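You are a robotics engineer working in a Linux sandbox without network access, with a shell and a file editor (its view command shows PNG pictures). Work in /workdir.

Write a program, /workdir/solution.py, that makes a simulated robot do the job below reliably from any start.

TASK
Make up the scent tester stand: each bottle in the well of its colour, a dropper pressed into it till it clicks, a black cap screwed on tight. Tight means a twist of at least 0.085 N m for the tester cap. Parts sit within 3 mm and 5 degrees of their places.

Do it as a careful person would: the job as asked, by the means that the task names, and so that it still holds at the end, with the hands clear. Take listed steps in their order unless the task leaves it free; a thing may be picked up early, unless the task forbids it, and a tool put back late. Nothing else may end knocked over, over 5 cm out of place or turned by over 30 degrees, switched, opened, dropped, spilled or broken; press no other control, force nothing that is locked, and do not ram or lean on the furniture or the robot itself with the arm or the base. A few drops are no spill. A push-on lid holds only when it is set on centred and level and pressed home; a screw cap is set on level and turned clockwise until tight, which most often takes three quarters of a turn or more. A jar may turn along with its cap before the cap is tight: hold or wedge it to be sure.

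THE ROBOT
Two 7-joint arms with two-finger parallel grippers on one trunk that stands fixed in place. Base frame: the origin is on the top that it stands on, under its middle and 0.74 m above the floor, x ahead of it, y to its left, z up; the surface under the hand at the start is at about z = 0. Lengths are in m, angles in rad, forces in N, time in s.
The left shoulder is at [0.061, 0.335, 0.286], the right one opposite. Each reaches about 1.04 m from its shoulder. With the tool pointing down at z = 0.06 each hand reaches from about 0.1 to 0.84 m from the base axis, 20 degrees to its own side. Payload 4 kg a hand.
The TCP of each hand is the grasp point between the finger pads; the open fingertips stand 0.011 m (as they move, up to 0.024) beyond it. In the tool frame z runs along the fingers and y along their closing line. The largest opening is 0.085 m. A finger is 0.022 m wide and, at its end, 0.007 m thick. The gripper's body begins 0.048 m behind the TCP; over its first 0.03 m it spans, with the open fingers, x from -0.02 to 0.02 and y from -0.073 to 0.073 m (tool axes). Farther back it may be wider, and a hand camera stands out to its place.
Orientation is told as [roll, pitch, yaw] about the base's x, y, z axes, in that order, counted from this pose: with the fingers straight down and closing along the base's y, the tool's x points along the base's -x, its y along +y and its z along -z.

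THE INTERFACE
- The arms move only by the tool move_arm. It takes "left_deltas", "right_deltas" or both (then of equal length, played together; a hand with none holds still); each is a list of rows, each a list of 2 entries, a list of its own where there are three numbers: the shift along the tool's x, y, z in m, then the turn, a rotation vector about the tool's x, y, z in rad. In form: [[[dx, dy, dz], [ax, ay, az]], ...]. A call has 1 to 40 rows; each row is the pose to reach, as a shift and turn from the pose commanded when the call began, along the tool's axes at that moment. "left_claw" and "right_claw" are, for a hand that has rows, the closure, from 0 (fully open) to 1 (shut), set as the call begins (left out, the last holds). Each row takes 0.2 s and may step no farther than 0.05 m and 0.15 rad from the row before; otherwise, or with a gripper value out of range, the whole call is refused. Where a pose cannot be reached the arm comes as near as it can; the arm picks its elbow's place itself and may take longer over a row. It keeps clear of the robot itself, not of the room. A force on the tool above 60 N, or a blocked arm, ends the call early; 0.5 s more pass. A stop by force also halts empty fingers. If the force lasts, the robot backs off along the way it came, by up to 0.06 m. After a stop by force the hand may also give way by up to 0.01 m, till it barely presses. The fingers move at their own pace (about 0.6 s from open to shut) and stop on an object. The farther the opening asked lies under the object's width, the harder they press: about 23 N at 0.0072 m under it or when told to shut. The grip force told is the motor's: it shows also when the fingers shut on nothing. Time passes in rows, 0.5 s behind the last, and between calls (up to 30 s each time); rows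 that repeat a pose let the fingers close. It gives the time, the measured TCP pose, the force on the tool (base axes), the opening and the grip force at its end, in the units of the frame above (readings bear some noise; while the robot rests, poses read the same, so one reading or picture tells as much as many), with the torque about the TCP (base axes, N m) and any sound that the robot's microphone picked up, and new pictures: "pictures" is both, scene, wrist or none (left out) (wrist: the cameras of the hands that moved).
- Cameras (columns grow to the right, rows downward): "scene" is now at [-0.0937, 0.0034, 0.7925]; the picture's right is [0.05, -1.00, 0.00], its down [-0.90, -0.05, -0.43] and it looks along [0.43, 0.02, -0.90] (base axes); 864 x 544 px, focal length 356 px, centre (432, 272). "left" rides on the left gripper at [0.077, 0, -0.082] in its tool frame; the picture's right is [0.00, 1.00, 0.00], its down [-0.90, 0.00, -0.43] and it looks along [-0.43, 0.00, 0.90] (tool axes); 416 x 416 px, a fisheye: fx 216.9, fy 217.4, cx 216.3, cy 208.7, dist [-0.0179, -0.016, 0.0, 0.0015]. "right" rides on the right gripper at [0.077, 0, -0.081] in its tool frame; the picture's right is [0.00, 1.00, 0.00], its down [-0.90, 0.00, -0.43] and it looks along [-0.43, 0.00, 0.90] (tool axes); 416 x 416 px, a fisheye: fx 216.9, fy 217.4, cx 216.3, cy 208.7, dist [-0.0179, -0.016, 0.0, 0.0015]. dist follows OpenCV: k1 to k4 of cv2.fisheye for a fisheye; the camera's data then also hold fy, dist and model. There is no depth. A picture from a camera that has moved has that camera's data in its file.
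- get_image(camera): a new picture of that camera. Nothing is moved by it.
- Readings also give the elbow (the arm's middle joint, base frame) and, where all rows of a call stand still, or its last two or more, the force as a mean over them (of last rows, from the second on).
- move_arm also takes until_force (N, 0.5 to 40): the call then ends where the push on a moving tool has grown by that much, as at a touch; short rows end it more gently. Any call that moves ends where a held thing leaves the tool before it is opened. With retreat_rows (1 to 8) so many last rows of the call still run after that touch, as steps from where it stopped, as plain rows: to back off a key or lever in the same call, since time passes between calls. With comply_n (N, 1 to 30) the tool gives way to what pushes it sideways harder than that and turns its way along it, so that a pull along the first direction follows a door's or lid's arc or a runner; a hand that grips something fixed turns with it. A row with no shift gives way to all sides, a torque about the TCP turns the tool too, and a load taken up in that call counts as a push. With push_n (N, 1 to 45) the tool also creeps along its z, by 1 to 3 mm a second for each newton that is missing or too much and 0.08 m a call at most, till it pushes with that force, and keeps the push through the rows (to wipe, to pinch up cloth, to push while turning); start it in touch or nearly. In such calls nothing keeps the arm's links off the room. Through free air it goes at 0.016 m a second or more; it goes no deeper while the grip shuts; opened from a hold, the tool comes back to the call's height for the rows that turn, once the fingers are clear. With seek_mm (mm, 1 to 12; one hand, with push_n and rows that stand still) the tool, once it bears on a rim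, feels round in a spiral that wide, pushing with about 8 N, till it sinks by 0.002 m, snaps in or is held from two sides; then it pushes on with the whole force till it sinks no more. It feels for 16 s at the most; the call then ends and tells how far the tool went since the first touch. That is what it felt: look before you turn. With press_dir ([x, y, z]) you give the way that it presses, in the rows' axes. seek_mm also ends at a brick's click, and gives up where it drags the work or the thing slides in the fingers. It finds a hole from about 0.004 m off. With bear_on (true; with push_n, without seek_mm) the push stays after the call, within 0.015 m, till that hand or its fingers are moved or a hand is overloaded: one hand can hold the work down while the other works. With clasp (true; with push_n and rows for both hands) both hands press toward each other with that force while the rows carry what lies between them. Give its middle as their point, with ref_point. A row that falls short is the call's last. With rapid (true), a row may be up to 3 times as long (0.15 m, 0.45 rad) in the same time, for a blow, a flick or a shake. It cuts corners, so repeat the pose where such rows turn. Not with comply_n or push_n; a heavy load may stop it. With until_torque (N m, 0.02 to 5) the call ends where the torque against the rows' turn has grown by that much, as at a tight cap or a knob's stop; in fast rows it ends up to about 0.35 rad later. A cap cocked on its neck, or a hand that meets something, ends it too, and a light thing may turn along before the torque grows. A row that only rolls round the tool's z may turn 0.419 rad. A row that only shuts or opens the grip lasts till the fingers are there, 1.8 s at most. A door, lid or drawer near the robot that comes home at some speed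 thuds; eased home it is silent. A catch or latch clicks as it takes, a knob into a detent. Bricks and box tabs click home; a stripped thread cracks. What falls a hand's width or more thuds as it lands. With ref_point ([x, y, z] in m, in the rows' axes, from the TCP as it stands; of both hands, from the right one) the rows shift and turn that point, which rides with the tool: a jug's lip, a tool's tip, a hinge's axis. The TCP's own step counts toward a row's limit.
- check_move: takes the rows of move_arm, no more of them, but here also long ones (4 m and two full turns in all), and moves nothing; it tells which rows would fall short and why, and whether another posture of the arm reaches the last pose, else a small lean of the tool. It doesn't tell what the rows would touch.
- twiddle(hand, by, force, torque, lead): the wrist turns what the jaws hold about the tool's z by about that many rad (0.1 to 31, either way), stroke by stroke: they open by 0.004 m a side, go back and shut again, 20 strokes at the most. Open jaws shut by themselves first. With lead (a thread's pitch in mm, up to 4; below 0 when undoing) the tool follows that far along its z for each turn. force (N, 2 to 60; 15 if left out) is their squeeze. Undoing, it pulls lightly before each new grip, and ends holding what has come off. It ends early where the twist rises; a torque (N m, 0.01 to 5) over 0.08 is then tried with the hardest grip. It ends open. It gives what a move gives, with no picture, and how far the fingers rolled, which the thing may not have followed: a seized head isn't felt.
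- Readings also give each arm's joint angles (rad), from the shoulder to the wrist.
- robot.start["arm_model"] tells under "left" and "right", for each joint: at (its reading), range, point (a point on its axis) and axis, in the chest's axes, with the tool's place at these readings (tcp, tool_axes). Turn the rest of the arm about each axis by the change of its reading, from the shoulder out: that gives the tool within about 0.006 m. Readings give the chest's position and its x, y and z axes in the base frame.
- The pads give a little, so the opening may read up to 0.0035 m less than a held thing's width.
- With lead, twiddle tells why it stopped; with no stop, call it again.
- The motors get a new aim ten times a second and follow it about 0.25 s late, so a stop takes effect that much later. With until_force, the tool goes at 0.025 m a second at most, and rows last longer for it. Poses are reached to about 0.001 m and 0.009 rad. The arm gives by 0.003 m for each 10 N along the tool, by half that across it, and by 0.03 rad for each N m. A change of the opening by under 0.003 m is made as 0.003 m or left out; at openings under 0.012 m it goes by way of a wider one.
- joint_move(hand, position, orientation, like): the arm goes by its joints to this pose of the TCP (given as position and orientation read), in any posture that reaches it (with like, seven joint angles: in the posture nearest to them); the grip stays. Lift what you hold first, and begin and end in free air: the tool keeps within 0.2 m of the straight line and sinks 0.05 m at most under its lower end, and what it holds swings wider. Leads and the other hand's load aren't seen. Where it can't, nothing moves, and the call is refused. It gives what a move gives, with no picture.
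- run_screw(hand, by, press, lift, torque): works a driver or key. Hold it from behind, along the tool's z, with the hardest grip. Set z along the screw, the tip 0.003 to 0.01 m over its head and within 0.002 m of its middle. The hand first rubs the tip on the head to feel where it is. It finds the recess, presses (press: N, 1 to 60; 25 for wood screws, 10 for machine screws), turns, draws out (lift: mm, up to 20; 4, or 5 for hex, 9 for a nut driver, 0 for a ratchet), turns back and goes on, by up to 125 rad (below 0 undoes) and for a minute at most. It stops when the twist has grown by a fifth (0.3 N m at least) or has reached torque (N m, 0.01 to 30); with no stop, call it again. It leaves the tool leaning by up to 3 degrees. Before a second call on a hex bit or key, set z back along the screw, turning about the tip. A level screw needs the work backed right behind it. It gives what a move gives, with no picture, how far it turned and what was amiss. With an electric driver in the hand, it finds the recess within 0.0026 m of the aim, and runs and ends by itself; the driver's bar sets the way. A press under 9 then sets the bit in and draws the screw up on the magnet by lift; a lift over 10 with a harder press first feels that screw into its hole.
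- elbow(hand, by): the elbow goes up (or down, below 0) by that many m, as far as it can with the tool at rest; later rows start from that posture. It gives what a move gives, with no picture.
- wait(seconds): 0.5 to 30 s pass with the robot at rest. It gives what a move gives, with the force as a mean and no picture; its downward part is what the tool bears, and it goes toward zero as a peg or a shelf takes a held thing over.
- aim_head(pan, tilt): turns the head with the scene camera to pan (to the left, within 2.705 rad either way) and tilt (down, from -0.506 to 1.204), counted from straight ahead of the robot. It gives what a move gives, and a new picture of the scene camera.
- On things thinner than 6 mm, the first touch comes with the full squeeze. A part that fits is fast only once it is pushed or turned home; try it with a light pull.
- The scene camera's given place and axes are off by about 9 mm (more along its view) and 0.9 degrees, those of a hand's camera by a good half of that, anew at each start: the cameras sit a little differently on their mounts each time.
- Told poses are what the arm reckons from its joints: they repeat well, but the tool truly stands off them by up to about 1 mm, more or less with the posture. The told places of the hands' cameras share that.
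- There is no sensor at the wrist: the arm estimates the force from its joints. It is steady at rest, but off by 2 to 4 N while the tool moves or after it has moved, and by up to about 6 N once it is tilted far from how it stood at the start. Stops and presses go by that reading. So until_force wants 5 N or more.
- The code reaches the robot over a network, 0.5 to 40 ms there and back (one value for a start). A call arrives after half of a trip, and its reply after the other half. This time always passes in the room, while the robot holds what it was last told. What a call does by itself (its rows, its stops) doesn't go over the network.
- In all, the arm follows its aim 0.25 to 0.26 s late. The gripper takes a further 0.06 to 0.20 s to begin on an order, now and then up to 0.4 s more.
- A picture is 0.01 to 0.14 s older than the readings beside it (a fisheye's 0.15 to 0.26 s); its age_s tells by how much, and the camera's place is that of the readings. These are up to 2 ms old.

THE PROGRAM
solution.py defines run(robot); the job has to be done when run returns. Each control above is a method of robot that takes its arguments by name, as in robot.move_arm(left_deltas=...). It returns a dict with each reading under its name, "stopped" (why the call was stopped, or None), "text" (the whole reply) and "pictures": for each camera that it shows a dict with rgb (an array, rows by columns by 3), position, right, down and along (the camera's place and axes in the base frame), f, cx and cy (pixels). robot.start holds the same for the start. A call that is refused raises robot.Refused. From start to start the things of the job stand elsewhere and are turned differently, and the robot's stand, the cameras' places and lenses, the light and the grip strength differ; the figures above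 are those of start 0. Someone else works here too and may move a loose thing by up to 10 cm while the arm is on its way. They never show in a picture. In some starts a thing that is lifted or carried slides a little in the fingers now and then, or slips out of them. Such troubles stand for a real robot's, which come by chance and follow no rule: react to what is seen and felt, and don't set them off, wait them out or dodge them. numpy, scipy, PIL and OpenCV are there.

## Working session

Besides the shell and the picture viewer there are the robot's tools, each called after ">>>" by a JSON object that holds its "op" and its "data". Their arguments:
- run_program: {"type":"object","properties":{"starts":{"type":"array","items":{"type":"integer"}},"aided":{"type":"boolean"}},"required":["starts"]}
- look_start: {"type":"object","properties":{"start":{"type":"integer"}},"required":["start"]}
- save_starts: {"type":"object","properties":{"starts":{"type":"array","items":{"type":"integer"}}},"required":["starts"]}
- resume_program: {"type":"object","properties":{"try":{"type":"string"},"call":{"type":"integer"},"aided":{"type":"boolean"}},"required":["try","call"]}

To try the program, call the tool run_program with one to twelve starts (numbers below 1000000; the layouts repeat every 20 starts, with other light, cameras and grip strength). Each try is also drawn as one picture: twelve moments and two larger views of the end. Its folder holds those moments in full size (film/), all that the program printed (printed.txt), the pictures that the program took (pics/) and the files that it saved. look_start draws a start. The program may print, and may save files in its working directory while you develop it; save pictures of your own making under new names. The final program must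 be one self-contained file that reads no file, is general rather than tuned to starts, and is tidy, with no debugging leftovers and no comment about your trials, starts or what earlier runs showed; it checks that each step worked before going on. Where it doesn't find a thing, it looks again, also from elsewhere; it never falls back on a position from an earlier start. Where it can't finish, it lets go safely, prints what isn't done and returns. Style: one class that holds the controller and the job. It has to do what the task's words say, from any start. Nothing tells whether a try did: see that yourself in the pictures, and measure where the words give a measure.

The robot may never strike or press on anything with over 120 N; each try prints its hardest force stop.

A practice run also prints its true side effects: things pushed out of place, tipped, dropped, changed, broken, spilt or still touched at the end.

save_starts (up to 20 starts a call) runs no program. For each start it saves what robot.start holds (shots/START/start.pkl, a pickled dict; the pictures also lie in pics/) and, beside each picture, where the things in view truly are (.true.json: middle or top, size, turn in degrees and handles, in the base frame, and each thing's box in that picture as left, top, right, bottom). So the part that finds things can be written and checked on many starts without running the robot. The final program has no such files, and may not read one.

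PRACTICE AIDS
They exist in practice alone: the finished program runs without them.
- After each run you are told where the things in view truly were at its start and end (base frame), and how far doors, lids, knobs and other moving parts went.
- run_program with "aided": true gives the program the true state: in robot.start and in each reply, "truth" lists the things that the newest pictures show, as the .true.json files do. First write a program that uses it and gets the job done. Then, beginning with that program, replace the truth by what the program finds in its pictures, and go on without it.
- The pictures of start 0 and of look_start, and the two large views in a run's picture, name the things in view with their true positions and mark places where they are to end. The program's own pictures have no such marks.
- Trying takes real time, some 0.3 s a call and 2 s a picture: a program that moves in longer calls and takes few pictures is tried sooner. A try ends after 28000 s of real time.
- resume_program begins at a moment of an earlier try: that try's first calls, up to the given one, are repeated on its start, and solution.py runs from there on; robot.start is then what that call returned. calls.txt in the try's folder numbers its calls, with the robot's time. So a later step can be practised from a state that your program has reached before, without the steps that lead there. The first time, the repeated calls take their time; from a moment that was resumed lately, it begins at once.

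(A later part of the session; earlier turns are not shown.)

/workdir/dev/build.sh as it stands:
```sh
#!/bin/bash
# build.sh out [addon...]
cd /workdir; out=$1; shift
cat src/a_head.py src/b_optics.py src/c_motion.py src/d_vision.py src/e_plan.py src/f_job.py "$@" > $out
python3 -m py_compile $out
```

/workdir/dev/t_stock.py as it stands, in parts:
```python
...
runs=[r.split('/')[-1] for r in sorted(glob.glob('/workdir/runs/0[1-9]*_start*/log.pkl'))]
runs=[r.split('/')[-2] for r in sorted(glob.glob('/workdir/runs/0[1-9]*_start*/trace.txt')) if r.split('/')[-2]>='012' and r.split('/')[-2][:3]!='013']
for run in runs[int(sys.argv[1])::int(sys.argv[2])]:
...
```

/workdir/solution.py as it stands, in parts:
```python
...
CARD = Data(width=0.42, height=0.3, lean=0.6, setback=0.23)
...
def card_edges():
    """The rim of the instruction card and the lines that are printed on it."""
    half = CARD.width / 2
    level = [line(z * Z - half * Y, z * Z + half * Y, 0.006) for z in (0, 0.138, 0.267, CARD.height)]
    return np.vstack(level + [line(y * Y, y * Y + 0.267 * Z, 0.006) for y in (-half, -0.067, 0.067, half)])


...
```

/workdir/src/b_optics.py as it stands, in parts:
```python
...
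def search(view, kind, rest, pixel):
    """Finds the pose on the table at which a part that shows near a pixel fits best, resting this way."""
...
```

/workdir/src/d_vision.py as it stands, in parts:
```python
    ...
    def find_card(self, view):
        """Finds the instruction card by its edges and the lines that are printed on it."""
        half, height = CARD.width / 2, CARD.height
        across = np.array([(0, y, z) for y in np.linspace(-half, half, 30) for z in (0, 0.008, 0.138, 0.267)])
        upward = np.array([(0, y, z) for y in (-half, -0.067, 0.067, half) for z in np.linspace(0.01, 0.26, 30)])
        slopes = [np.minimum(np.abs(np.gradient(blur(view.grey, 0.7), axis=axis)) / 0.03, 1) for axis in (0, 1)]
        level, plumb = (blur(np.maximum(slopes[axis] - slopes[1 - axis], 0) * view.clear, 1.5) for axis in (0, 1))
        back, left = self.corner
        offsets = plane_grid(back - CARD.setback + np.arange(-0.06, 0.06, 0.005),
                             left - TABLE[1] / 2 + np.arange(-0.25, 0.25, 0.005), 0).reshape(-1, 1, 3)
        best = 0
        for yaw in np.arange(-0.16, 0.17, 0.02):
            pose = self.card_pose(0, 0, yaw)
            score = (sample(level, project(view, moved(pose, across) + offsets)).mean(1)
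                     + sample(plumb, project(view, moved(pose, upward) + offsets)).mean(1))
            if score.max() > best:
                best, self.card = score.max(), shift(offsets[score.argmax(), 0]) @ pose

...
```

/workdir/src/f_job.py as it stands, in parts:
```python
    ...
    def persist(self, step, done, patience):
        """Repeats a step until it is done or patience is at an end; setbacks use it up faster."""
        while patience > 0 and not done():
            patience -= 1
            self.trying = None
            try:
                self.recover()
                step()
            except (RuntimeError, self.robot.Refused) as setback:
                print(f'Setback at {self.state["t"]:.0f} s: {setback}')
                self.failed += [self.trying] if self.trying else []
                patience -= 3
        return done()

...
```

>>> {"op": "run_program", "data": {"starts": [302,304,305,309,311,313,316,318], "aided": true}}

```text
start 302: the program ran to its end; ended at 1332 s after 734 calls; force stops 0; side effects: none; picture: runs/017_start302/film.png
truly, at the start (base frame, m): tester stand middle [0.26, 0.077, 0.015], turned 55.0 degrees; jasmine tester middle [0.485, 0.1, 0.037], turned -108.0 degrees; orange tester middle [0.447, 0.162, 0.037], turned -118.0 degrees; apple tester middle [0.149, 0.266, 0.037], turned 38.0 degrees; peony tester middle [0.396, 0.485, 0.037], turned 118.0 degrees; sandalwood tester middle [0.451, 0.298, 0.037], turned -117.0 degrees; dropper insert middle [0.566, -0.244, 0.007], turned 45.0 degrees; tester cap middle [0.478, -0.062, 0.013], turned 57.0 degrees; dropper insert middle [0.24, -0.331, 0.007], turned -54.0 degrees; tester cap middle [0.414, -0.041, 0.013], turned 75.0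 degrees; dropper insert middle [0.528, 0.028, 0.007], turned -68.0 degrees; tester cap middle [0.583, -0.325, 0.013], turned -78.0 degrees; dropper insert middle [0.509, -0.235, 0.007], turned 2.0 degrees; tester cap middle [0.334, -0.24, 0.013], turned 87.0 degrees; dropper insert middle [0.201, -0.385, 0.007], turned 154.0 degrees; tester cap middle [0.446, -0.277, 0.013], turned -141.0 degrees
truly, at the end (base frame, m): tester stand middle [0.26, 0.077, 0.015], turned 55.0 degrees; jasmine tester middle [0.191, -0.011, 0.049], turned -124.0 degrees; orange tester middle [0.223, 0.035, 0.049], turned -33.0 degrees; apple tester middle [0.256, 0.08, 0.049], turned 146.0 degrees; peony tester middle [0.288, 0.126, 0.049], turned -33.0 degrees; sandalwood tester middle [0.32, 0.172, 0.049], turned 147.0 degrees; tester cap middle [0.288, 0.126, 0.09], turned 25.0 degrees; tester cap middle [0.256, 0.08, 0.09], turned 26.0 degrees; tester cap middle [0.191, -0.011, 0.09], turned -95.0 degrees; tester cap middle [0.32, 0.172, 0.09], turned 27.0 degrees; tester cap middle [0.223, 0.035, 0.09], turned 86.0 degrees
END t 1332.1 level [3, 3, 3, 3, 3] pics 136

start 304: the program ran to its end; ended at 1331 s after 730 calls; force stops 0; side effects: none; picture: runs/017_start304/film.png
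truly, at the start (base frame, m): tester stand middle [0.439, 0.222, 0.015], turned -90.0 degrees; jasmine tester middle [0.318, 0.244, 0.037], turned -116.0 degrees; orange tester middle [0.521, 0.451, 0.037], turned -18.0 degrees; apple tester middle [0.199, 0.131, 0.037], turned -75.0 degrees; peony tester middle [0.401, 0.491, 0.037], turned 146.0 degrees; sandalwood tester middle [0.304, 0.353, 0.037], turned 17.0 degrees; dropper insert middle [0.277, -0.08, 0.007], turned -108.0 degrees; tester cap middle [0.464, -0.058, 0.013], turned 17.0 degrees; dropper insert middle [0.314, -0.315, 0.007], turned -107.0 degrees; tester cap middle [0.377, -0.324, 0.013], turned -95.0 degrees; dropper insert middle [0.335, 0.078, 0.007], turned 27.0 degrees; tester cap middle [0.149, -0.299, 0.013], turned 7.0 degrees; dropper insert middle [0.253, 0.065, 0.007], turned 138.0 degrees; tester cap middle [0.398, 0.013, 0.013], turned 92.0 degrees; dropper insert middle [0.279, -0.24, 0.007], turned -86.0 degrees; tester cap middle [0.204, -0.362, 0.013], turned 107.0 degrees
truly, at the end (base frame, m): tester stand middle [0.439, 0.222, 0.015], turned -90.0 degrees; jasmine tester middle [0.444, 0.334, 0.049], turned -179.0 degrees; orange tester middle [0.444, 0.278, 0.049], turned -90.0 degrees; apple tester middle [0.444, 0.222, 0.049], turned 0.0 degrees; peony tester middle [0.444, 0.166, 0.049], turned 0.0 degrees; sandalwood tester middle [0.443, 0.11, 0.049], turned 0.0 degrees; tester cap middle [0.444, 0.166, 0.09], turned 120.0 degrees; tester cap middle [0.444, 0.334, 0.09], turned 153.0 degrees; tester cap middle [0.443, 0.11, 0.09], turned 178.0 degrees; tester cap middle [0.444, 0.278, 0.09], turned 121.0 degrees; tester cap middle [0.444, 0.222, 0.09], turned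 31.0 degrees
END t 1331.3 level [3, 3, 3, 3, 3] pics 136

start 305: the program ran to its end; ended at 1310 s after 765 calls; force stops 0; side effects: none; picture: runs/017_start305/film.png
truly, at the start (base frame, m): tester stand middle [0.303, 0.14, 0.015], turned -13.0 degrees; jasmine tester middle [0.148, 0.644, 0.037], turned -29.0 degrees; orange tester middle [0.235, 0.448, 0.037], turned 107.0 degrees; apple tester middle [0.238, 0.247, 0.037], turned -156.0 degrees; peony tester middle [0.348, 0.441, 0.037], turned -71.0 degrees; sandalwood tester middle [0.466, 0.521, 0.037], turned -134.0 degrees; dropper insert middle [0.087, -0.031, 0.007], turned -148.0 degrees; tester cap middle [0.25, -0.226, 0.013], turned -97.0 degrees; dropper insert middle [0.419, -0.003, 0.007], turned -38.0 degrees; tester cap middle [0.481, -0.014, 0.013], turned 125.0 degrees; dropper insert middle [0.338, -0.246, 0.007], turned -23.0 degrees; tester cap middle [0.298, 0.001, 0.013], turned -161.0 degrees; dropper insert middle [0.216, -0.125, 0.007], turned -131.0 degrees; tester cap middle [0.189, 0.001, 0.013], turned -62.0 degrees; dropper insert middle [0.262, -0.046, 0.007], turned 25.0 degrees; tester cap middle [0.525, -0.264, 0.013], turned -70.0 degrees
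truly, at the end (base frame, m): tester stand middle [0.303, 0.14, 0.015], turned -13.0 degrees; jasmine tester middle [0.195, 0.17, 0.049], turned -11.0 degrees; orange tester middle [0.25, 0.157, 0.049], turned 76.0 degrees; apple tester middle [0.305, 0.145, 0.049], turned -101.0 degrees; peony tester middle [0.359, 0.132, 0.049], turned 166.0 degrees; sandalwood tester middle [0.414, 0.119, 0.049], turned 168.0 degrees; dropper insert middle [0.25, 0.157, 0.091], turned 152.0 degrees; tester cap middle [0.25, 0.157, 0.09], turned 45.0 degrees; tester cap middle [0.195, 0.17, 0.09], turned 46.0 degrees; tester cap middle [0.414, 0.119, 0.09], turned 32.0 degrees; tester cap middle [0.359, 0.132, 0.09], turned 108.0 degrees; tester cap middle [0.305, 0.145, 0.09], turned 109.0 degrees
END t 1309.8 level [3, 3, 3, 3, 3] pics 142

start 309: the program ran to its end; ended at 1268 s after 741 calls; force stops 0; side effects: none; picture: runs/017_start309/film.png
truly, at the start (base frame, m): tester stand middle [0.488, 0.348, 0.015], turned -92.0 degrees; jasmine tester middle [0.203, 0.405, 0.037], turned -104.0 degrees; orange tester middle [0.274, 0.123, 0.037], turned -171.0 degrees; apple tester middle [0.299, -0.031, 0.037], turned 64.0 degrees; peony tester middle [0.454, 0.143, 0.037], turned -97.0 degrees; sandalwood tester middle [0.309, 0.475, 0.037], turned 152.0 degrees; dropper insert middle [0.395, -0.282, 0.007], turned -149.0 degrees; tester cap middle [0.526, -0.2, 0.013], turned 81.0 degrees; dropper insert middle [0.386, -0.234, 0.007], turned -70.0 degrees; tester cap middle [0.189, -0.074, 0.013], turned 68.0 degrees; dropper insert middle [0.441, -0.313, 0.007], turned 153.0 degrees; tester cap middle [0.198, -0.32, 0.013], turned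 -144.0 degrees; dropper insert middle [0.302, -0.345, 0.007], turned -28.0 degrees; tester cap middle [0.184, -0.016, 0.013], turned 89.0 degrees; dropper insert middle [0.263, 0.032, 0.007], turned -103.0 degrees; tester cap middle [0.422, -0.076, 0.013], turned 56.0 degrees
truly, at the end (base frame, m): tester stand middle [0.488, 0.348, 0.015], turned -92.0 degrees; jasmine tester middle [0.497, 0.46, 0.049], turned -93.0 degrees; orange tester middle [0.495, 0.404, 0.049], turned -90.0 degrees; apple tester middle [0.493, 0.348, 0.049], turned 180.0 degrees; peony tester middle [0.491, 0.292, 0.049], turned 178.0 degrees; sandalwood tester middle [0.489, 0.235, 0.049], turned 179.0 degrees; tester cap middle [0.489, 0.235, 0.09], turned 119.0 degrees; tester cap middle [0.495, 0.404, 0.09], turned 149.0 degrees; tester cap middle [0.497, 0.46, 0.09], turned 12.0 degrees; dropper insert middle [0.497, 0.46, 0.091], turned -46.0 degrees; tester cap middle [0.491, 0.292, 0.09], turned 132.0 degrees; tester cap middle [0.493, 0.348, 0.09], turned 151.0 degrees
END t 1267.6 level [3, 3, 3, 3, 3] pics 140

start 311: the program ran to its end; ended at 1309 s after 734 calls; force stops 0; side effects: none; picture: runs/017_start311/film.png
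truly, at the start (base frame, m): tester stand middle [0.295, 0.133, 0.015], turned -173.0 degrees; jasmine tester middle [0.371, 0.424, 0.037], turned -120.0 degrees; orange tester middle [0.274, 0.291, 0.037], turned -69.0 degrees; apple tester middle [0.339, 0.278, 0.037], turned 14.0 degrees; peony tester middle [0.537, 0.348, 0.037], turned 169.0 degrees; sandalwood tester middle [0.146, 0.486, 0.037], turned -179.0 degrees; dropper insert middle [0.192, -0.181, 0.007], turned -40.0 degrees; tester cap middle [0.246, 0.034, 0.013], turned -159.0 degrees; dropper insert middle [0.338, -0.384, 0.007], turned -73.0 degrees; tester cap middle [0.458, -0.003, 0.013], turned 177.0 degrees; dropper insert middle [0.412, -0.237, 0.007], turned -98.0 degrees; tester cap middle [0.203, -0.223, 0.013], turned 94.0 degrees; dropper insert middle [0.312, 0.017, 0.007], turned -7.0 degrees; tester cap middle [0.429, -0.073, 0.013], turned 133.0 degrees; dropper insert middle [0.221, -0.082, 0.007], turned 79.0 degrees; tester cap middle [0.499, -0.094, 0.013], turned 3.0 degrees
truly, at the end (base frame, m): tester stand middle [0.295, 0.133, 0.015], turned -173.0 degrees; jasmine tester middle [0.407, 0.141, 0.049], turned 97.0 degrees; orange tester middle [0.351, 0.134, 0.049], turned -82.0 degrees; apple tester middle [0.295, 0.128, 0.049], turned 8.0 degrees; peony tester middle [0.24, 0.122, 0.049], turned 98.0 degrees; sandalwood tester middle [0.184, 0.115, 0.049], turned 98.0 degrees; tester cap middle [0.184, 0.115, 0.09], turned 37.0 degrees; tester cap middle [0.407, 0.141, 0.09], turned 7.0 degrees; tester cap middle [0.351, 0.134, 0.09], turned 42.0 degrees; tester cap middle [0.295, 0.128, 0.09], turned 39.0 degrees; tester cap middle [0.24, 0.122, 0.09], turned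 37.0 degrees
END t 1309.2 level [3, 3, 3, 3, 3] pics 135

start 313: the program ran to its end; ended at 1298 s after 735 calls; force stops 0; side effects: none; picture: runs/017_start313/film.png
truly, at the start (base frame, m): tester stand middle [0.278, 0.157, 0.015], turned 18.0 degrees; jasmine tester middle [0.426, 0.3, 0.037], turned -38.0 degrees; orange tester middle [0.397, 0.362, 0.037], turned -1.0 degrees; apple tester middle [0.191, 0.314, 0.037], turned -33.0 degrees; peony tester middle [0.325, 0.306, 0.037], turned 111.0 degrees; sandalwood tester middle [0.222, 0.43, 0.037], turned -27.0 degrees; dropper insert middle [0.509, -0.105, 0.008], turned -166.0 degrees; tester cap middle [0.276, -0.003, 0.013], turned -152.0 degrees; dropper insert middle [0.258, -0.244, 0.007], turned 26.0 degrees; tester cap middle [0.402, -0.298, 0.013], turned 23.0 degrees; dropper insert middle [0.387, -0.117, 0.007], turned -35.0 degrees; tester cap middle [0.476, -0.246, 0.013], turned -80.0 degrees; dropper insert middle [0.413, -0.239, 0.007], turned 25.0 degrees; tester cap middle [0.437, -0.019, 0.013], turned 83.0 degrees; dropper insert middle [0.341, -0.283, 0.007], turned -94.0 degrees; tester cap middle [0.352, -0.059, 0.013], turned 113.0 degrees
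truly, at the end (base frame, m): tester stand middle [0.278, 0.157, 0.015], turned 17.0 degrees; jasmine tester middle [0.17, 0.128, 0.049], turned 18.0 degrees; orange tester middle [0.224, 0.144, 0.049], turned -72.0 degrees; apple tester middle [0.277, 0.161, 0.049], turned 18.0 degrees; peony tester middle [0.331, 0.179, 0.049], turned -162.0 degrees; sandalwood tester middle [0.383, 0.195, 0.049], turned -72.0 degrees; tester cap middle [0.17, 0.128, 0.09], turned 48.0 degrees; dropper insert middle [0.224, 0.144, 0.091], turned -177.0 degrees; tester cap middle [0.224, 0.144, 0.09], turned 79.0 degrees; tester cap middle [0.277, 0.161, 0.09], turned -73.0 degrees; tester cap middle [0.383, 0.195, 0.09], turned 17.0 degrees; tester cap middle [0.331, 0.179, 0.09], turned 33.0 degrees
END t 1298.1 level [3, 3, 3, 3, 3] pics 135

start 316: the program ran to its end; ended at 1426 s after 756 calls; force stops 0; side effects: none; picture: runs/017_start316/film.png
truly, at the start (base frame, m): tester stand middle [0.289, 0.234, 0.015], turned -179.0 degrees; jasmine tester middle [0.426, 0.373, 0.037], turned 164.0 degrees; orange tester middle [0.368, 0.374, 0.037], turned -54.0 degrees; apple tester middle [0.479, 0.378, 0.037], turned -7.0 degrees; peony tester middle [0.201, 0.459, 0.037], turned -49.0 degrees; sandalwood tester middle [0.218, 0.361, 0.037], turned 19.0 degrees; dropper insert middle [0.421, -0.087, 0.007], turned 175.0 degrees; tester cap middle [0.338, 0.079, 0.013], turned -92.0 degrees; dropper insert middle [0.505, -0.034, 0.007], turned 108.0 degrees; tester cap middle [0.358, -0.3, 0.013], turned 92.0 degrees; dropper insert middle [0.236, -0.108, 0.007], turned -56.0 degrees; tester cap middle [0.411, -0.033, 0.013], turned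 -126.0 degrees; dropper insert middle [0.254, -0.413, 0.008], turned 70.0 degrees; tester cap middle [0.18, -0.282, 0.013], turned 59.0 degrees; dropper insert middle [0.447, 0.017, 0.008], turned 8.0 degrees; tester cap middle [0.286, -0.018, 0.013], turned -47.0 degrees
truly, at the end (base frame, m): tester stand middle [0.29, 0.234, 0.015], turned -179.0 degrees; jasmine tester middle [0.402, 0.23, 0.049], turned 2.0 degrees; orange tester middle [0.346, 0.229, 0.049], turned -89.0 degrees; apple tester middle [0.289, 0.229, 0.049], turned 1.0 degrees; peony tester middle [0.234, 0.228, 0.049], turned -87.0 degrees; sandalwood tester middle [0.177, 0.228, 0.049], turned 90.0 degrees; tester cap middle [0.177, 0.228, 0.09], turned 129.0 degrees; tester cap middle [0.346, 0.229, 0.09], turned 31.0 degrees; tester cap middle [0.234, 0.228, 0.09], turned -146.0 degrees; tester cap middle [0.289, 0.229, 0.09], turned 47.0 degrees; tester cap middle [0.402, 0.23, 0.09], turned 124.0 degrees
END t 1425.5 level [3, 3, 3, 3, 3] pics 136

start 318: the program ran to its end; ended at 1340 s after 751 calls; force stops 0; side effects: none; picture: runs/017_start318/film.png
truly, at the start (base frame, m): tester stand middle [0.326, 0.018, 0.015], turned -87.0 degrees; jasmine tester middle [0.499, -0.048, 0.037], turned 82.0 degrees; orange tester middle [0.192, -0.002, 0.037], turned -165.0 degrees; apple tester middle [0.334, 0.248, 0.037], turned 24.0 degrees; peony tester middle [0.455, 0.188, 0.037], turned -29.0 degrees; sandalwood tester middle [0.181, 0.223, 0.037], turned 94.0 degrees; dropper insert middle [0.2, -0.133, 0.007], turned 159.0 degrees; tester cap middle [0.216, -0.336, 0.013], turned -125.0 degrees; dropper insert middle [0.211, -0.18, 0.007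], turned 84.0 degrees; tester cap middle [0.103, -0.046, 0.013], turned 59.0 degrees; dropper insert middle [0.486, -0.134, 0.007], turned 42.0 degrees; tester cap middle [0.598, -0.405, 0.013], turned -2.0 degrees; dropper insert middle [0.362, -0.324, 0.007], turned -54.0 degrees; tester cap middle [0.137, -0.286, 0.013], turned 3.0 degrees; dropper insert middle [0.422, 0.003, 0.008], turned -95.0 degrees; tester cap middle [0.413, -0.143, 0.013], turned 165.0 degrees
truly, at the end (base frame, m): tester stand middle [0.326, 0.018, 0.015], turned -87.0 degrees; jasmine tester middle [0.326, 0.13, 0.049], turned -177.0 degrees; orange tester middle [0.329, 0.073, 0.049], turned -87.0 degrees; apple tester middle [0.331, 0.017, 0.049], turned 2.0 degrees; peony tester middle [0.334, -0.038, 0.049], turned 3.0 degrees; sandalwood tester middle [0.336, -0.094, 0.049], turned -177.0 degrees; tester cap middle [0.336, -0.094, 0.09], turned -174.0 degrees; tester cap middle [0.331, 0.017, 0.09], turned 43.0 degrees; tester cap middle [0.334, -0.038, 0.09], turned 79.0 degrees; tester cap middle [0.329, 0.073, 0.09], turned 34.0 degrees; tester cap middle [0.326, 0.13, 0.09], turned 91.0 degrees
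END t 1339.8 level [3, 3, 3, 3, 3] pics 138
```

```bash
cd /workdir; grep -H -E "SETBACK|FORCED|WIPE|ALONG|FOLLOW|NOPLAN" runs/017_start*/trace.txt | sed 's/runs\/017_start//; s/\/trace.txt//' | cut -c1-200; grep -c "FAKE REF" runs/017_start*/trace.txt; python3 - <<'E'
import re,glob,numpy as np
for kind in ('bottle','dropper','cap'):
    v=[];h=[]
    for f in sorted(glob.glob('runs/01[67]_*/trace.txt')):
        for l in open(f):
            m=re.search(r'AIM %s.*miss (\[.*?\])'%kind,l)
            if m: v.append(np.linalg.norm(eval(m.group(1))))
            m=re.search(r'LOWERED %s height (\S+)'%kind,l)
            if m: h.append(float(m.group(1)))
    print(kind,len(v),np.percentile(v,[50,90,99,100]).round(1),np.percentile(h,[0,5,50,95,100]))
E
```

```text
302:  359.4 FORCED SET DOWN
302:  777.8 WIPE
302:  784.5 ALONG [-0.07, 0.33, 0.0]
302:  922.1 ALONG [-0.08, -1.41, -0.0]
304:  369.6 FORCED SET DOWN
304:  771.9 WIPE
304:  781.5 ALONG [0.03, -0.74, -0.0]
305:  778.8 FORCED SET DOWN
305:  790.6 WIPE
305:  795.8 ALONG [1.07, -0.02, 0.0]
309:  693.9 FORCED SET DOWN
309:  704.6 WIPE
309:  711.0 ALONG [0.0, -0.59, 0.0]
311:  356.9 FORCED SET DOWN
311:  755.8 WIPE
311:  762.0 ALONG [0.41, -0.02, 0.0]
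313:  752.3 FORCED SET DOWN
313:  762.7 WIPE
313:  769.0 ALONG [0.45, -0.46, 0.0]
316:  171.6 FORCED SET DOWN
316:  666.6 WIPE
316:  674.5 ALONG [0.1, 0.15, 0.0]
316: 1145.3 ALONG [0.06, -1.37, -0.0]
318:  751.5 ALONG [-1.34, 0.06, -0.0]
318:  771.5 FORCED SET DOWN
318:  782.2 WIPE
318:  790.8 ALONG [-0.68, -0.01, 0.0]
runs/017_start302/trace.txt:4
runs/017_start304/trace.txt:4
runs/017_start305/trace.txt:4
runs/017_start309/trace.txt:3
runs/017_start311/trace.txt:4
runs/017_start313/trace.txt:4
runs/017_start316/trace.txt:4
runs/017_start318/trace.txt:4
bottle 100 [0.8 1.5 1.9 2.1] [-4.3   -0.41   0.6    1.705  4.6  ]
dropper 100 [0.9 1.4 2.3 2.3] [-0.5    0.1    1.4    2.605  7.3  ]
cap 101 [0.8 1.4 1.7 2. ] [-2.3 -1.6 -0.7 -0.1 26.7]
```

View /workdir/runs/017_start305/film.png

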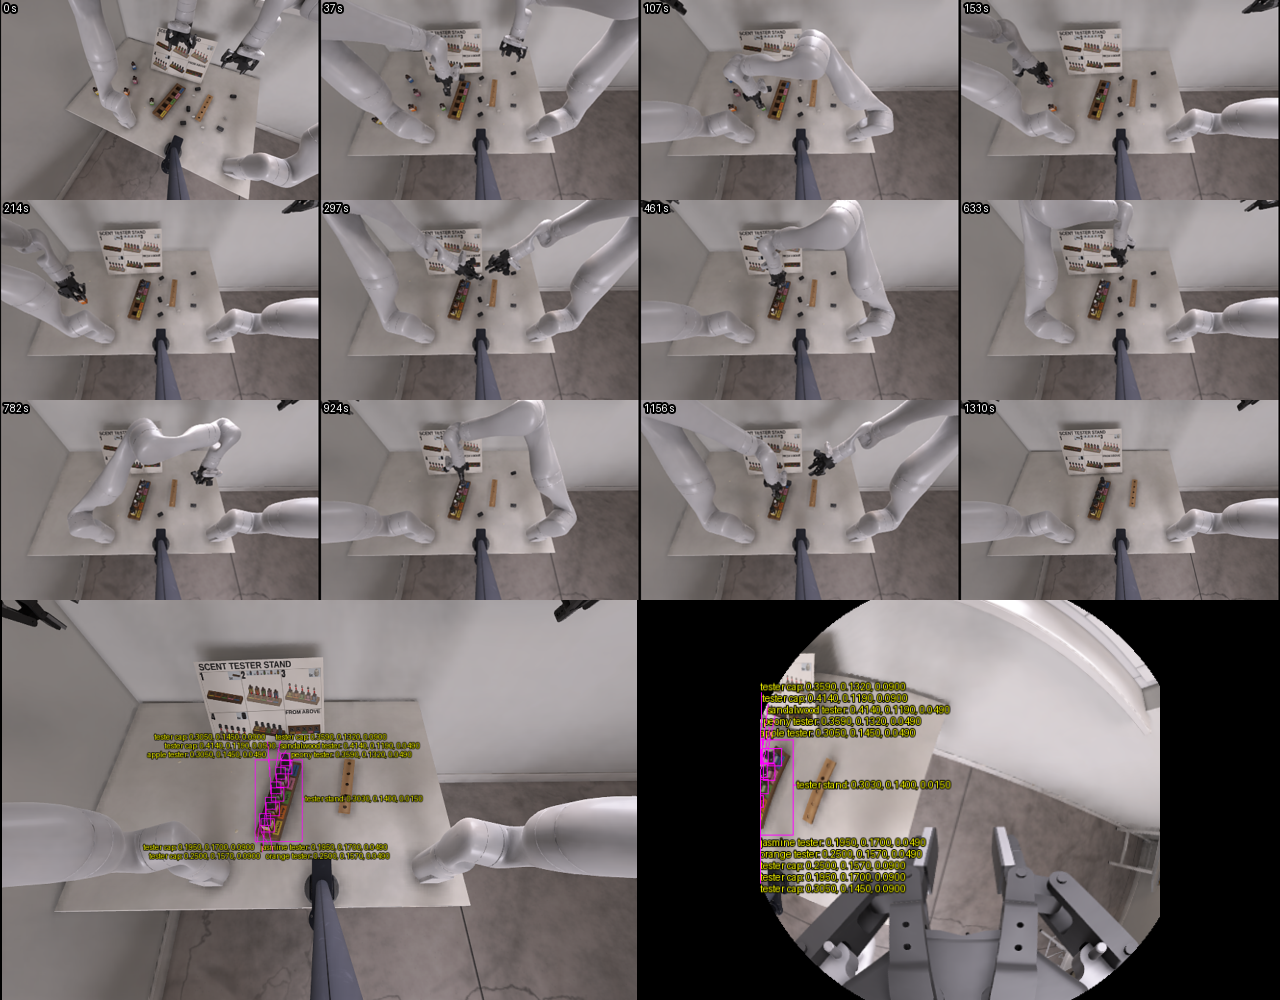

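```bash
cd /workdir; dev/build.sh solution.py; cp solution.py final_v1.py; wc -l solution.py; grep -n -i -E "truth|pickle|open\(|debug|trial|start [0-9]|TODO|imwrite|^class |^import|^from|print\(" solution.py; grep -n "^ *#" solution.py; python3 - <<'E'
import ast,re
src=open('/workdir/solution.py').read(); t=ast.parse(src)
names=[n.name for n in ast.walk(t) if isinstance(n,ast.FunctionDef)]+[x.id for n in t.body if isinstance(n,ast.Assign) for x in ast.walk(n.targets[0]) if isinstance(x,ast.Name)]
print('unused',[n for n in names if len(re.findall(r'\b'+n+r'\b',src))<2])
# unused locals
for f in ast.walk(t):
    if isinstance(f,ast.FunctionDef):
        st={x.id for x in ast.walk(f) if isinstance(x,ast.Name) and isinstance(x.ctx,ast.Store)}|{a.arg for a in f.args.args}
        ld={x.id for x in ast.walk(f) if isinstance(x,ast.Name) and isinstance(x.ctx,ast.Load)}
        u=st-ld-{'_','self'}
        if u: print(f.name,u)
E
```

```text
1767 solution.py
7:from functools import cache
8:from itertools import product
9:from types import SimpleNamespace as Data
11:import cv2
12:import numpy as np
13:from numpy.linalg import inv, norm
14:from scipy.spatial.transform import Rotation
631:class TesterStand:
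1741:                print(f'Setback at {self.state["t"]:.0f} s: {setback}')
1763:            print(f'Not done: {fault}.')
41:# least: the agreement that all edges and the crosswise ones need for it to count as still there.
45:# solids: (round, from, to, half width) along the axis.
46:# rests: (height, tilt) of the ways in which it can stand or lie, the usual one first.
47:# edge, bite: where the giver's pad ends along the axis and how far it reaches past the axis.
48:# reach: the part's middle along the taker's tool.  seat: its middle when set in.  top: its top.
49:# slack: how far above its seat it may stop and still be in.  crease: the weight of inner edges.
50:# score: the edge agreement of a clear sighting.  least: the share of it that a known and a new
51:# thing need.  shade: this percentile of its pixels is at least so much darker than the table.
650:    # Kinematics
717:    # Clearance
780:    # Motion
904:    # Seeing
1269:    # Planning
1462:    # The job
unused ['__init__']
find_card {'height'}
```

```bash
cd /workdir; python3 - <<'E'
def sub(f,a,b):
    s=open('src/'+f).read(); assert s.count(a)==1,(f,a,s.count(a)); open('src/'+f,'w').write(s.replace(a,b))
sub('d_vision.py',"half, height = CARD.width / 2, CARD.height\n","half = CARD.width / 2\n")
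sub('f_job.py',"except (RuntimeError, self.robot.Refused) as setback","except (RuntimeError, ValueError, self.robot.Refused) as setback")
E
dev/build.sh solution.py; cp solution.py final_v1.py; sed -n 215,221p solution.py; sed -n 622,632p solution.py; sed -n 898,908p solution.py; tail -45 solution.py
```

```text
def lowest_tip(pose, opening):
    corners = [(x, side * (width / 2 + 0.007), tip_reach(width))
               for x, side, width in product((-0.011, 0.011), (-1, 1), opening)]
    return moved(pose, corners)[:, 2].min()


def project(view, points):
def pale_seeds(view):
    """The places at which pale ground shows shading that runs more than one way."""
    pale = cv2.erode(view.pale * view.free, np.ones((7, 7)), borderValue=0)
    fine, coarse = (blur(view.grey * pale, sigma) / (blur(pale, sigma) + 1e-3) for sigma in (1, 2.5))
    down, right = np.array(np.gradient(fine - coarse)) * cv2.erode(pale, np.ones((3, 3)))
    across, along, mixed = (blur(values, 4) for values in (right * right, down * down, right * down))
    weaker = (across + along - np.hypot(across - along, 2 * mixed)) * pale
    return peaks(weaker, 6 * np.median(weaker[pale > 0]), 15)[:12] if pale.any() else []

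class TesterStand:
    """The controller and the job."""
        self.swing(hand, route, run.poses[0])

    def can_reach(self, hand, *poses):
        reply = self.robot.check_move(**{hand + '_deltas': self.rows(hand, poses)})
        return 'fall short' not in reply['text']

    # Seeing

    def look(self, camera):
        """A new picture, taken at rest."""
        self.command('wait', seconds=0.5)
            if close and self.held[hand] is None:
                self.set_opening(hand, max(self.width(hand), 0.028))
                self.glide(hand, self.pose(hand) @ shift(-0.06 * Z))
        for hand in HANDS:
            self.rise(hand)
        if self.lost is not None:
            self.last_place, self.lost = self.lost, None
            self.look_over(self.last_place)

    def persist(self, step, done, patience):
        """Repeats a step until it is done or patience is at an end; setbacks use it up faster."""
        while patience > 0 and not done():
            patience -= 1
            self.trying = None
            try:
                self.recover()
                step()
            except (RuntimeError, ValueError, self.robot.Refused) as setback:
                print(f'Setback at {self.state["t"]:.0f} s: {setback}')
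                self.failed += [self.trying] if self.trying else []
                patience -= 3
        return done()

    def finish(self):
        """Puts down what the hands still hold and takes them out of the way."""
        for hand in HANDS:
            if self.held[hand] is not None:
                self.set_down(hand)
        for hand in HANDS:
            self.park(hand)
        self.finished = True

    def work(self):
        if self.persist(self.get_bearings, lambda: self.tags is not None, 16):
            for level, kind in enumerate(KINDS):
                self.persist(lambda: self.advance(kind), lambda: level not in self.level, 90)
        self.persist(self.finish, lambda: self.finished, 16)
        self.faults += [f'well {well + 1} lacks its {", ".join(KINDS[level:])}'
                        for well, level in enumerate(self.level) if level < len(KINDS)]
        for fault in self.faults:
            print(f'Not done: {fault}.')


def run(robot):
    TesterStand(robot).work()
```

>>> {"op": "run_program", "data": {"starts": [1000,1001,1002,1003,1004,1005,1006,1007,1008,1009,1010,1011]}}

```text
start 1000: the program ran to its end; ended at 1564 s after 758 calls; force stops 0; side effects: none; picture: runs/018_start1000/film.png
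truly, at the start (base frame, m): tester stand middle [0.199, 0.154, 0.015], turned 72.0 degrees; jasmine tester middle [0.344, 0.215, 0.037], turned 87.0 degrees; orange tester middle [0.385, 0.534, 0.037], turned -83.0 degrees; apple tester middle [0.351, 0.302, 0.037], turned 179.0 degrees; peony tester middle [0.231, 0.422, 0.037], turned 94.0 degrees; sandalwood tester middle [0.363, 0.152, 0.037], turned 107.0 degrees; dropper insert middle [0.197, -0.182, 0.007], turned -173.0 degrees; tester cap middle [0.369, -0.206, 0.013], turned 95.0 degrees; dropper insert middle [0.449, 0.041, 0.008], turned 9.0 degrees; tester cap middle [0.222, -0.044, 0.013], turned 119.0 degrees; dropper insert middle [0.415, -0.206, 0.008], turned -78.0 degrees; tester cap middle [0.434, 0.182, 0.013], turned 57.0 degrees; dropper insert middle [0.507, -0.242, 0.007], turned -85.0 degrees; tester cap middle [0.288, -0.346, 0.013], turned -150.0 degrees; dropper insert middle [0.271, -0.197, 0.008], turned 128.0 degrees; tester cap middle [0.565, -0.131, 0.013], turned 80.0 degrees
truly, at the end (base frame, m): tester stand middle [0.198, 0.154, 0.015], turned 71.0 degrees; jasmine tester middle [0.158, 0.05, 0.049], turned 73.0 degrees; orange tester middle [0.176, 0.103, 0.049], turned 73.0 degrees; apple tester middle [0.193, 0.156, 0.049], turned 162.0 degrees; peony tester middle [0.212, 0.209, 0.049], turned 71.0 degrees; sandalwood tester middle [0.229, 0.262, 0.049], turned -110.0 degrees; tester cap middle [0.193, 0.156, 0.09], turned 40.0 degrees; tester cap middle [0.212, 0.209, 0.09], turned 43.0 degrees; tester cap middle [0.229, 0.262, 0.09], turned 41.0 degrees; dropper insert middle [0.158, 0.05, 0.091], turned 177.0 degrees; tester cap middle [0.158, 0.05, 0.09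], turned 55.0 degrees; tester cap middle [0.176, 0.103, 0.09], turned 40.0 degrees

start 1001: the simulator could not run this start; take another

start 1002: the simulator could not run this start; take another

start 1003: the simulator could not run this start; take another

start 1004: the simulator could not run this start; take another

start 1005: the simulator could not run this start; take another

start 1006: the simulator could not run this start; take another

start 1007: the simulator could not run this start; take another

start 1008: the simulator could not run this start; take another

start 1009: the simulator could not run this start; take another

start 1010: the simulator could not run this start; take another

start 1011: the simulator could not run this start; take another
```

```bash
cd /workdir; ls -la runs | tail -15; ls runs/018_start1001 runs/018_start1000 2>&1 | head -20; cat runs/018_start1000/printed.txt; tail -3 runs/018_start1000/calls.txt | cut -c1-200; df -h /workdir | tail -1; du -sh runs; free -m
```

```text
drwxr-xr-x  4 agent agent 4096 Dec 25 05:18 017_start313
drwxr-xr-x  4 agent agent 4096 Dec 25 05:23 017_start316
drwxr-xr-x  4 agent agent 4096 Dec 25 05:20 017_start318
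drwxr-xr-x  4 agent agent 4096 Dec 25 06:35 018_start1000
drwxr-xr-x  4 agent agent 4096 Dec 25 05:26 018_start1001
drwxr-xr-x  4 agent agent 4096 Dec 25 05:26 018_start1002
drwxr-xr-x  4 agent agent 4096 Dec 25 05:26 018_start1003
drwxr-xr-x  4 agent agent 4096 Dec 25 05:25 018_start1004
drwxr-xr-x  4 agent agent 4096 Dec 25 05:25 018_start1005
drwxr-xr-x  4 agent agent 4096 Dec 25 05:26 018_start1006
drwxr-xr-x  4 agent agent 4096 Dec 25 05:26 018_start1007
drwxr-xr-x  4 agent agent 4096 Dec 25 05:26 018_start1008
drwxr-xr-x  4 agent agent 4096 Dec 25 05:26 018_start1009
drwxr-xr-x  4 agent agent 4096 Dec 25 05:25 018_start1010
drwxr-xr-x  4 agent agent 4096 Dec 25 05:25 018_start1011
runs/018_start1000:
calls.txt
film
film.png
pics
printed.txt
solution.py

runs/018_start1001:
pics
printed.txt
solution.py
756 1555.9 s move_arm
757 1559.7 s joint_move
758 1563.5 s joint_move
/dev/vda        252G  8.7G   73G  11% /
4.2G	runs
               total        used        free      shared  buff/cache   available
Mem:            3987         326        3713          13         142        3660
Swap:              0           0           0
```

```bash
cd /workdir; for s in 1001 1002 1003 1004 1005 1006 1007 1008 1009 1010 1011; do echo "$s pics $(ls runs/018_start$s/pics | wc -l) last $(ls -t --time-style=+%T -l runs/018_start$s/pics | sed -n 2p | awk '{print $6,$7}') printed: $(wc -c < runs/018_start$s/printed.txt) $(head -c 300 runs/018_start$s/printed.txt)"; done; ls -l --time-style=+%T runs/018_start1000/pics | awk 'NR%30==2{print $6,$7}'; dmesg 2>/dev/null | tail -5
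```

```text
1001 pics 36 last 00:00:00 000_left.json printed: 0 
1002 pics 36 last 00:00:00 000_left.json printed: 0 
1003 pics 36 last 00:00:00 000_left.json printed: 0 
1004 pics 36 last 00:00:00 000_left.json printed: 0 
1005 pics 36 last 00:00:00 000_left.json printed: 0 
1006 pics 36 last 00:00:00 000_left.json printed: 0 
1007 pics 36 last 00:00:00 000_left.json printed: 0 
1008 pics 36 last 00:00:00 000_left.json printed: 0 
1009 pics 36 last 00:00:00 000_left.json printed: 0 
1010 pics 36 last 00:00:00 000_left.json printed: 0 
1011 pics 36 last 00:00:00 000_left.json printed: 0 
00:00:00 000_left.json
00:00:00 052_right.json
00:00:00 141_right.json
00:00:00 240_left.json
00:00:00 321_left.json
00:00:00 401_right.json
00:00:00 478_right.json
00:00:00 555_right.json
00:00:00 662_right.json
00:00:00 765_left.json
```

```bash
cd /workdir; sed -i '1i\\' src/c_motion.py; head -4 src/c_motion.py; dev/build.sh solution.py; cp solution.py final_v1.py; grep -n -B3 "^class " solution.py
nohup setsid bash -c 'for i in $(seq 1 500); do echo "$(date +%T) $(free -m | awk "/Mem/{print \$3,\$7}") $(ps -u agent -o rss= --sort=-rss | head -3 | tr "\n" " ")"; sleep 10; done' > /tmp/mem.txt 2>&1 &
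sleep 1; cat /tmp/mem.txt
```

```text
class TesterStand:
    """The controller and the job."""
629-    return peaks(weaker, 6 * np.median(weaker[pale > 0]), 15)[:12] if pale.any() else []
630-
631-
632:class TesterStand:
nohup: failed to run command 'setsid': No such file or directory
```

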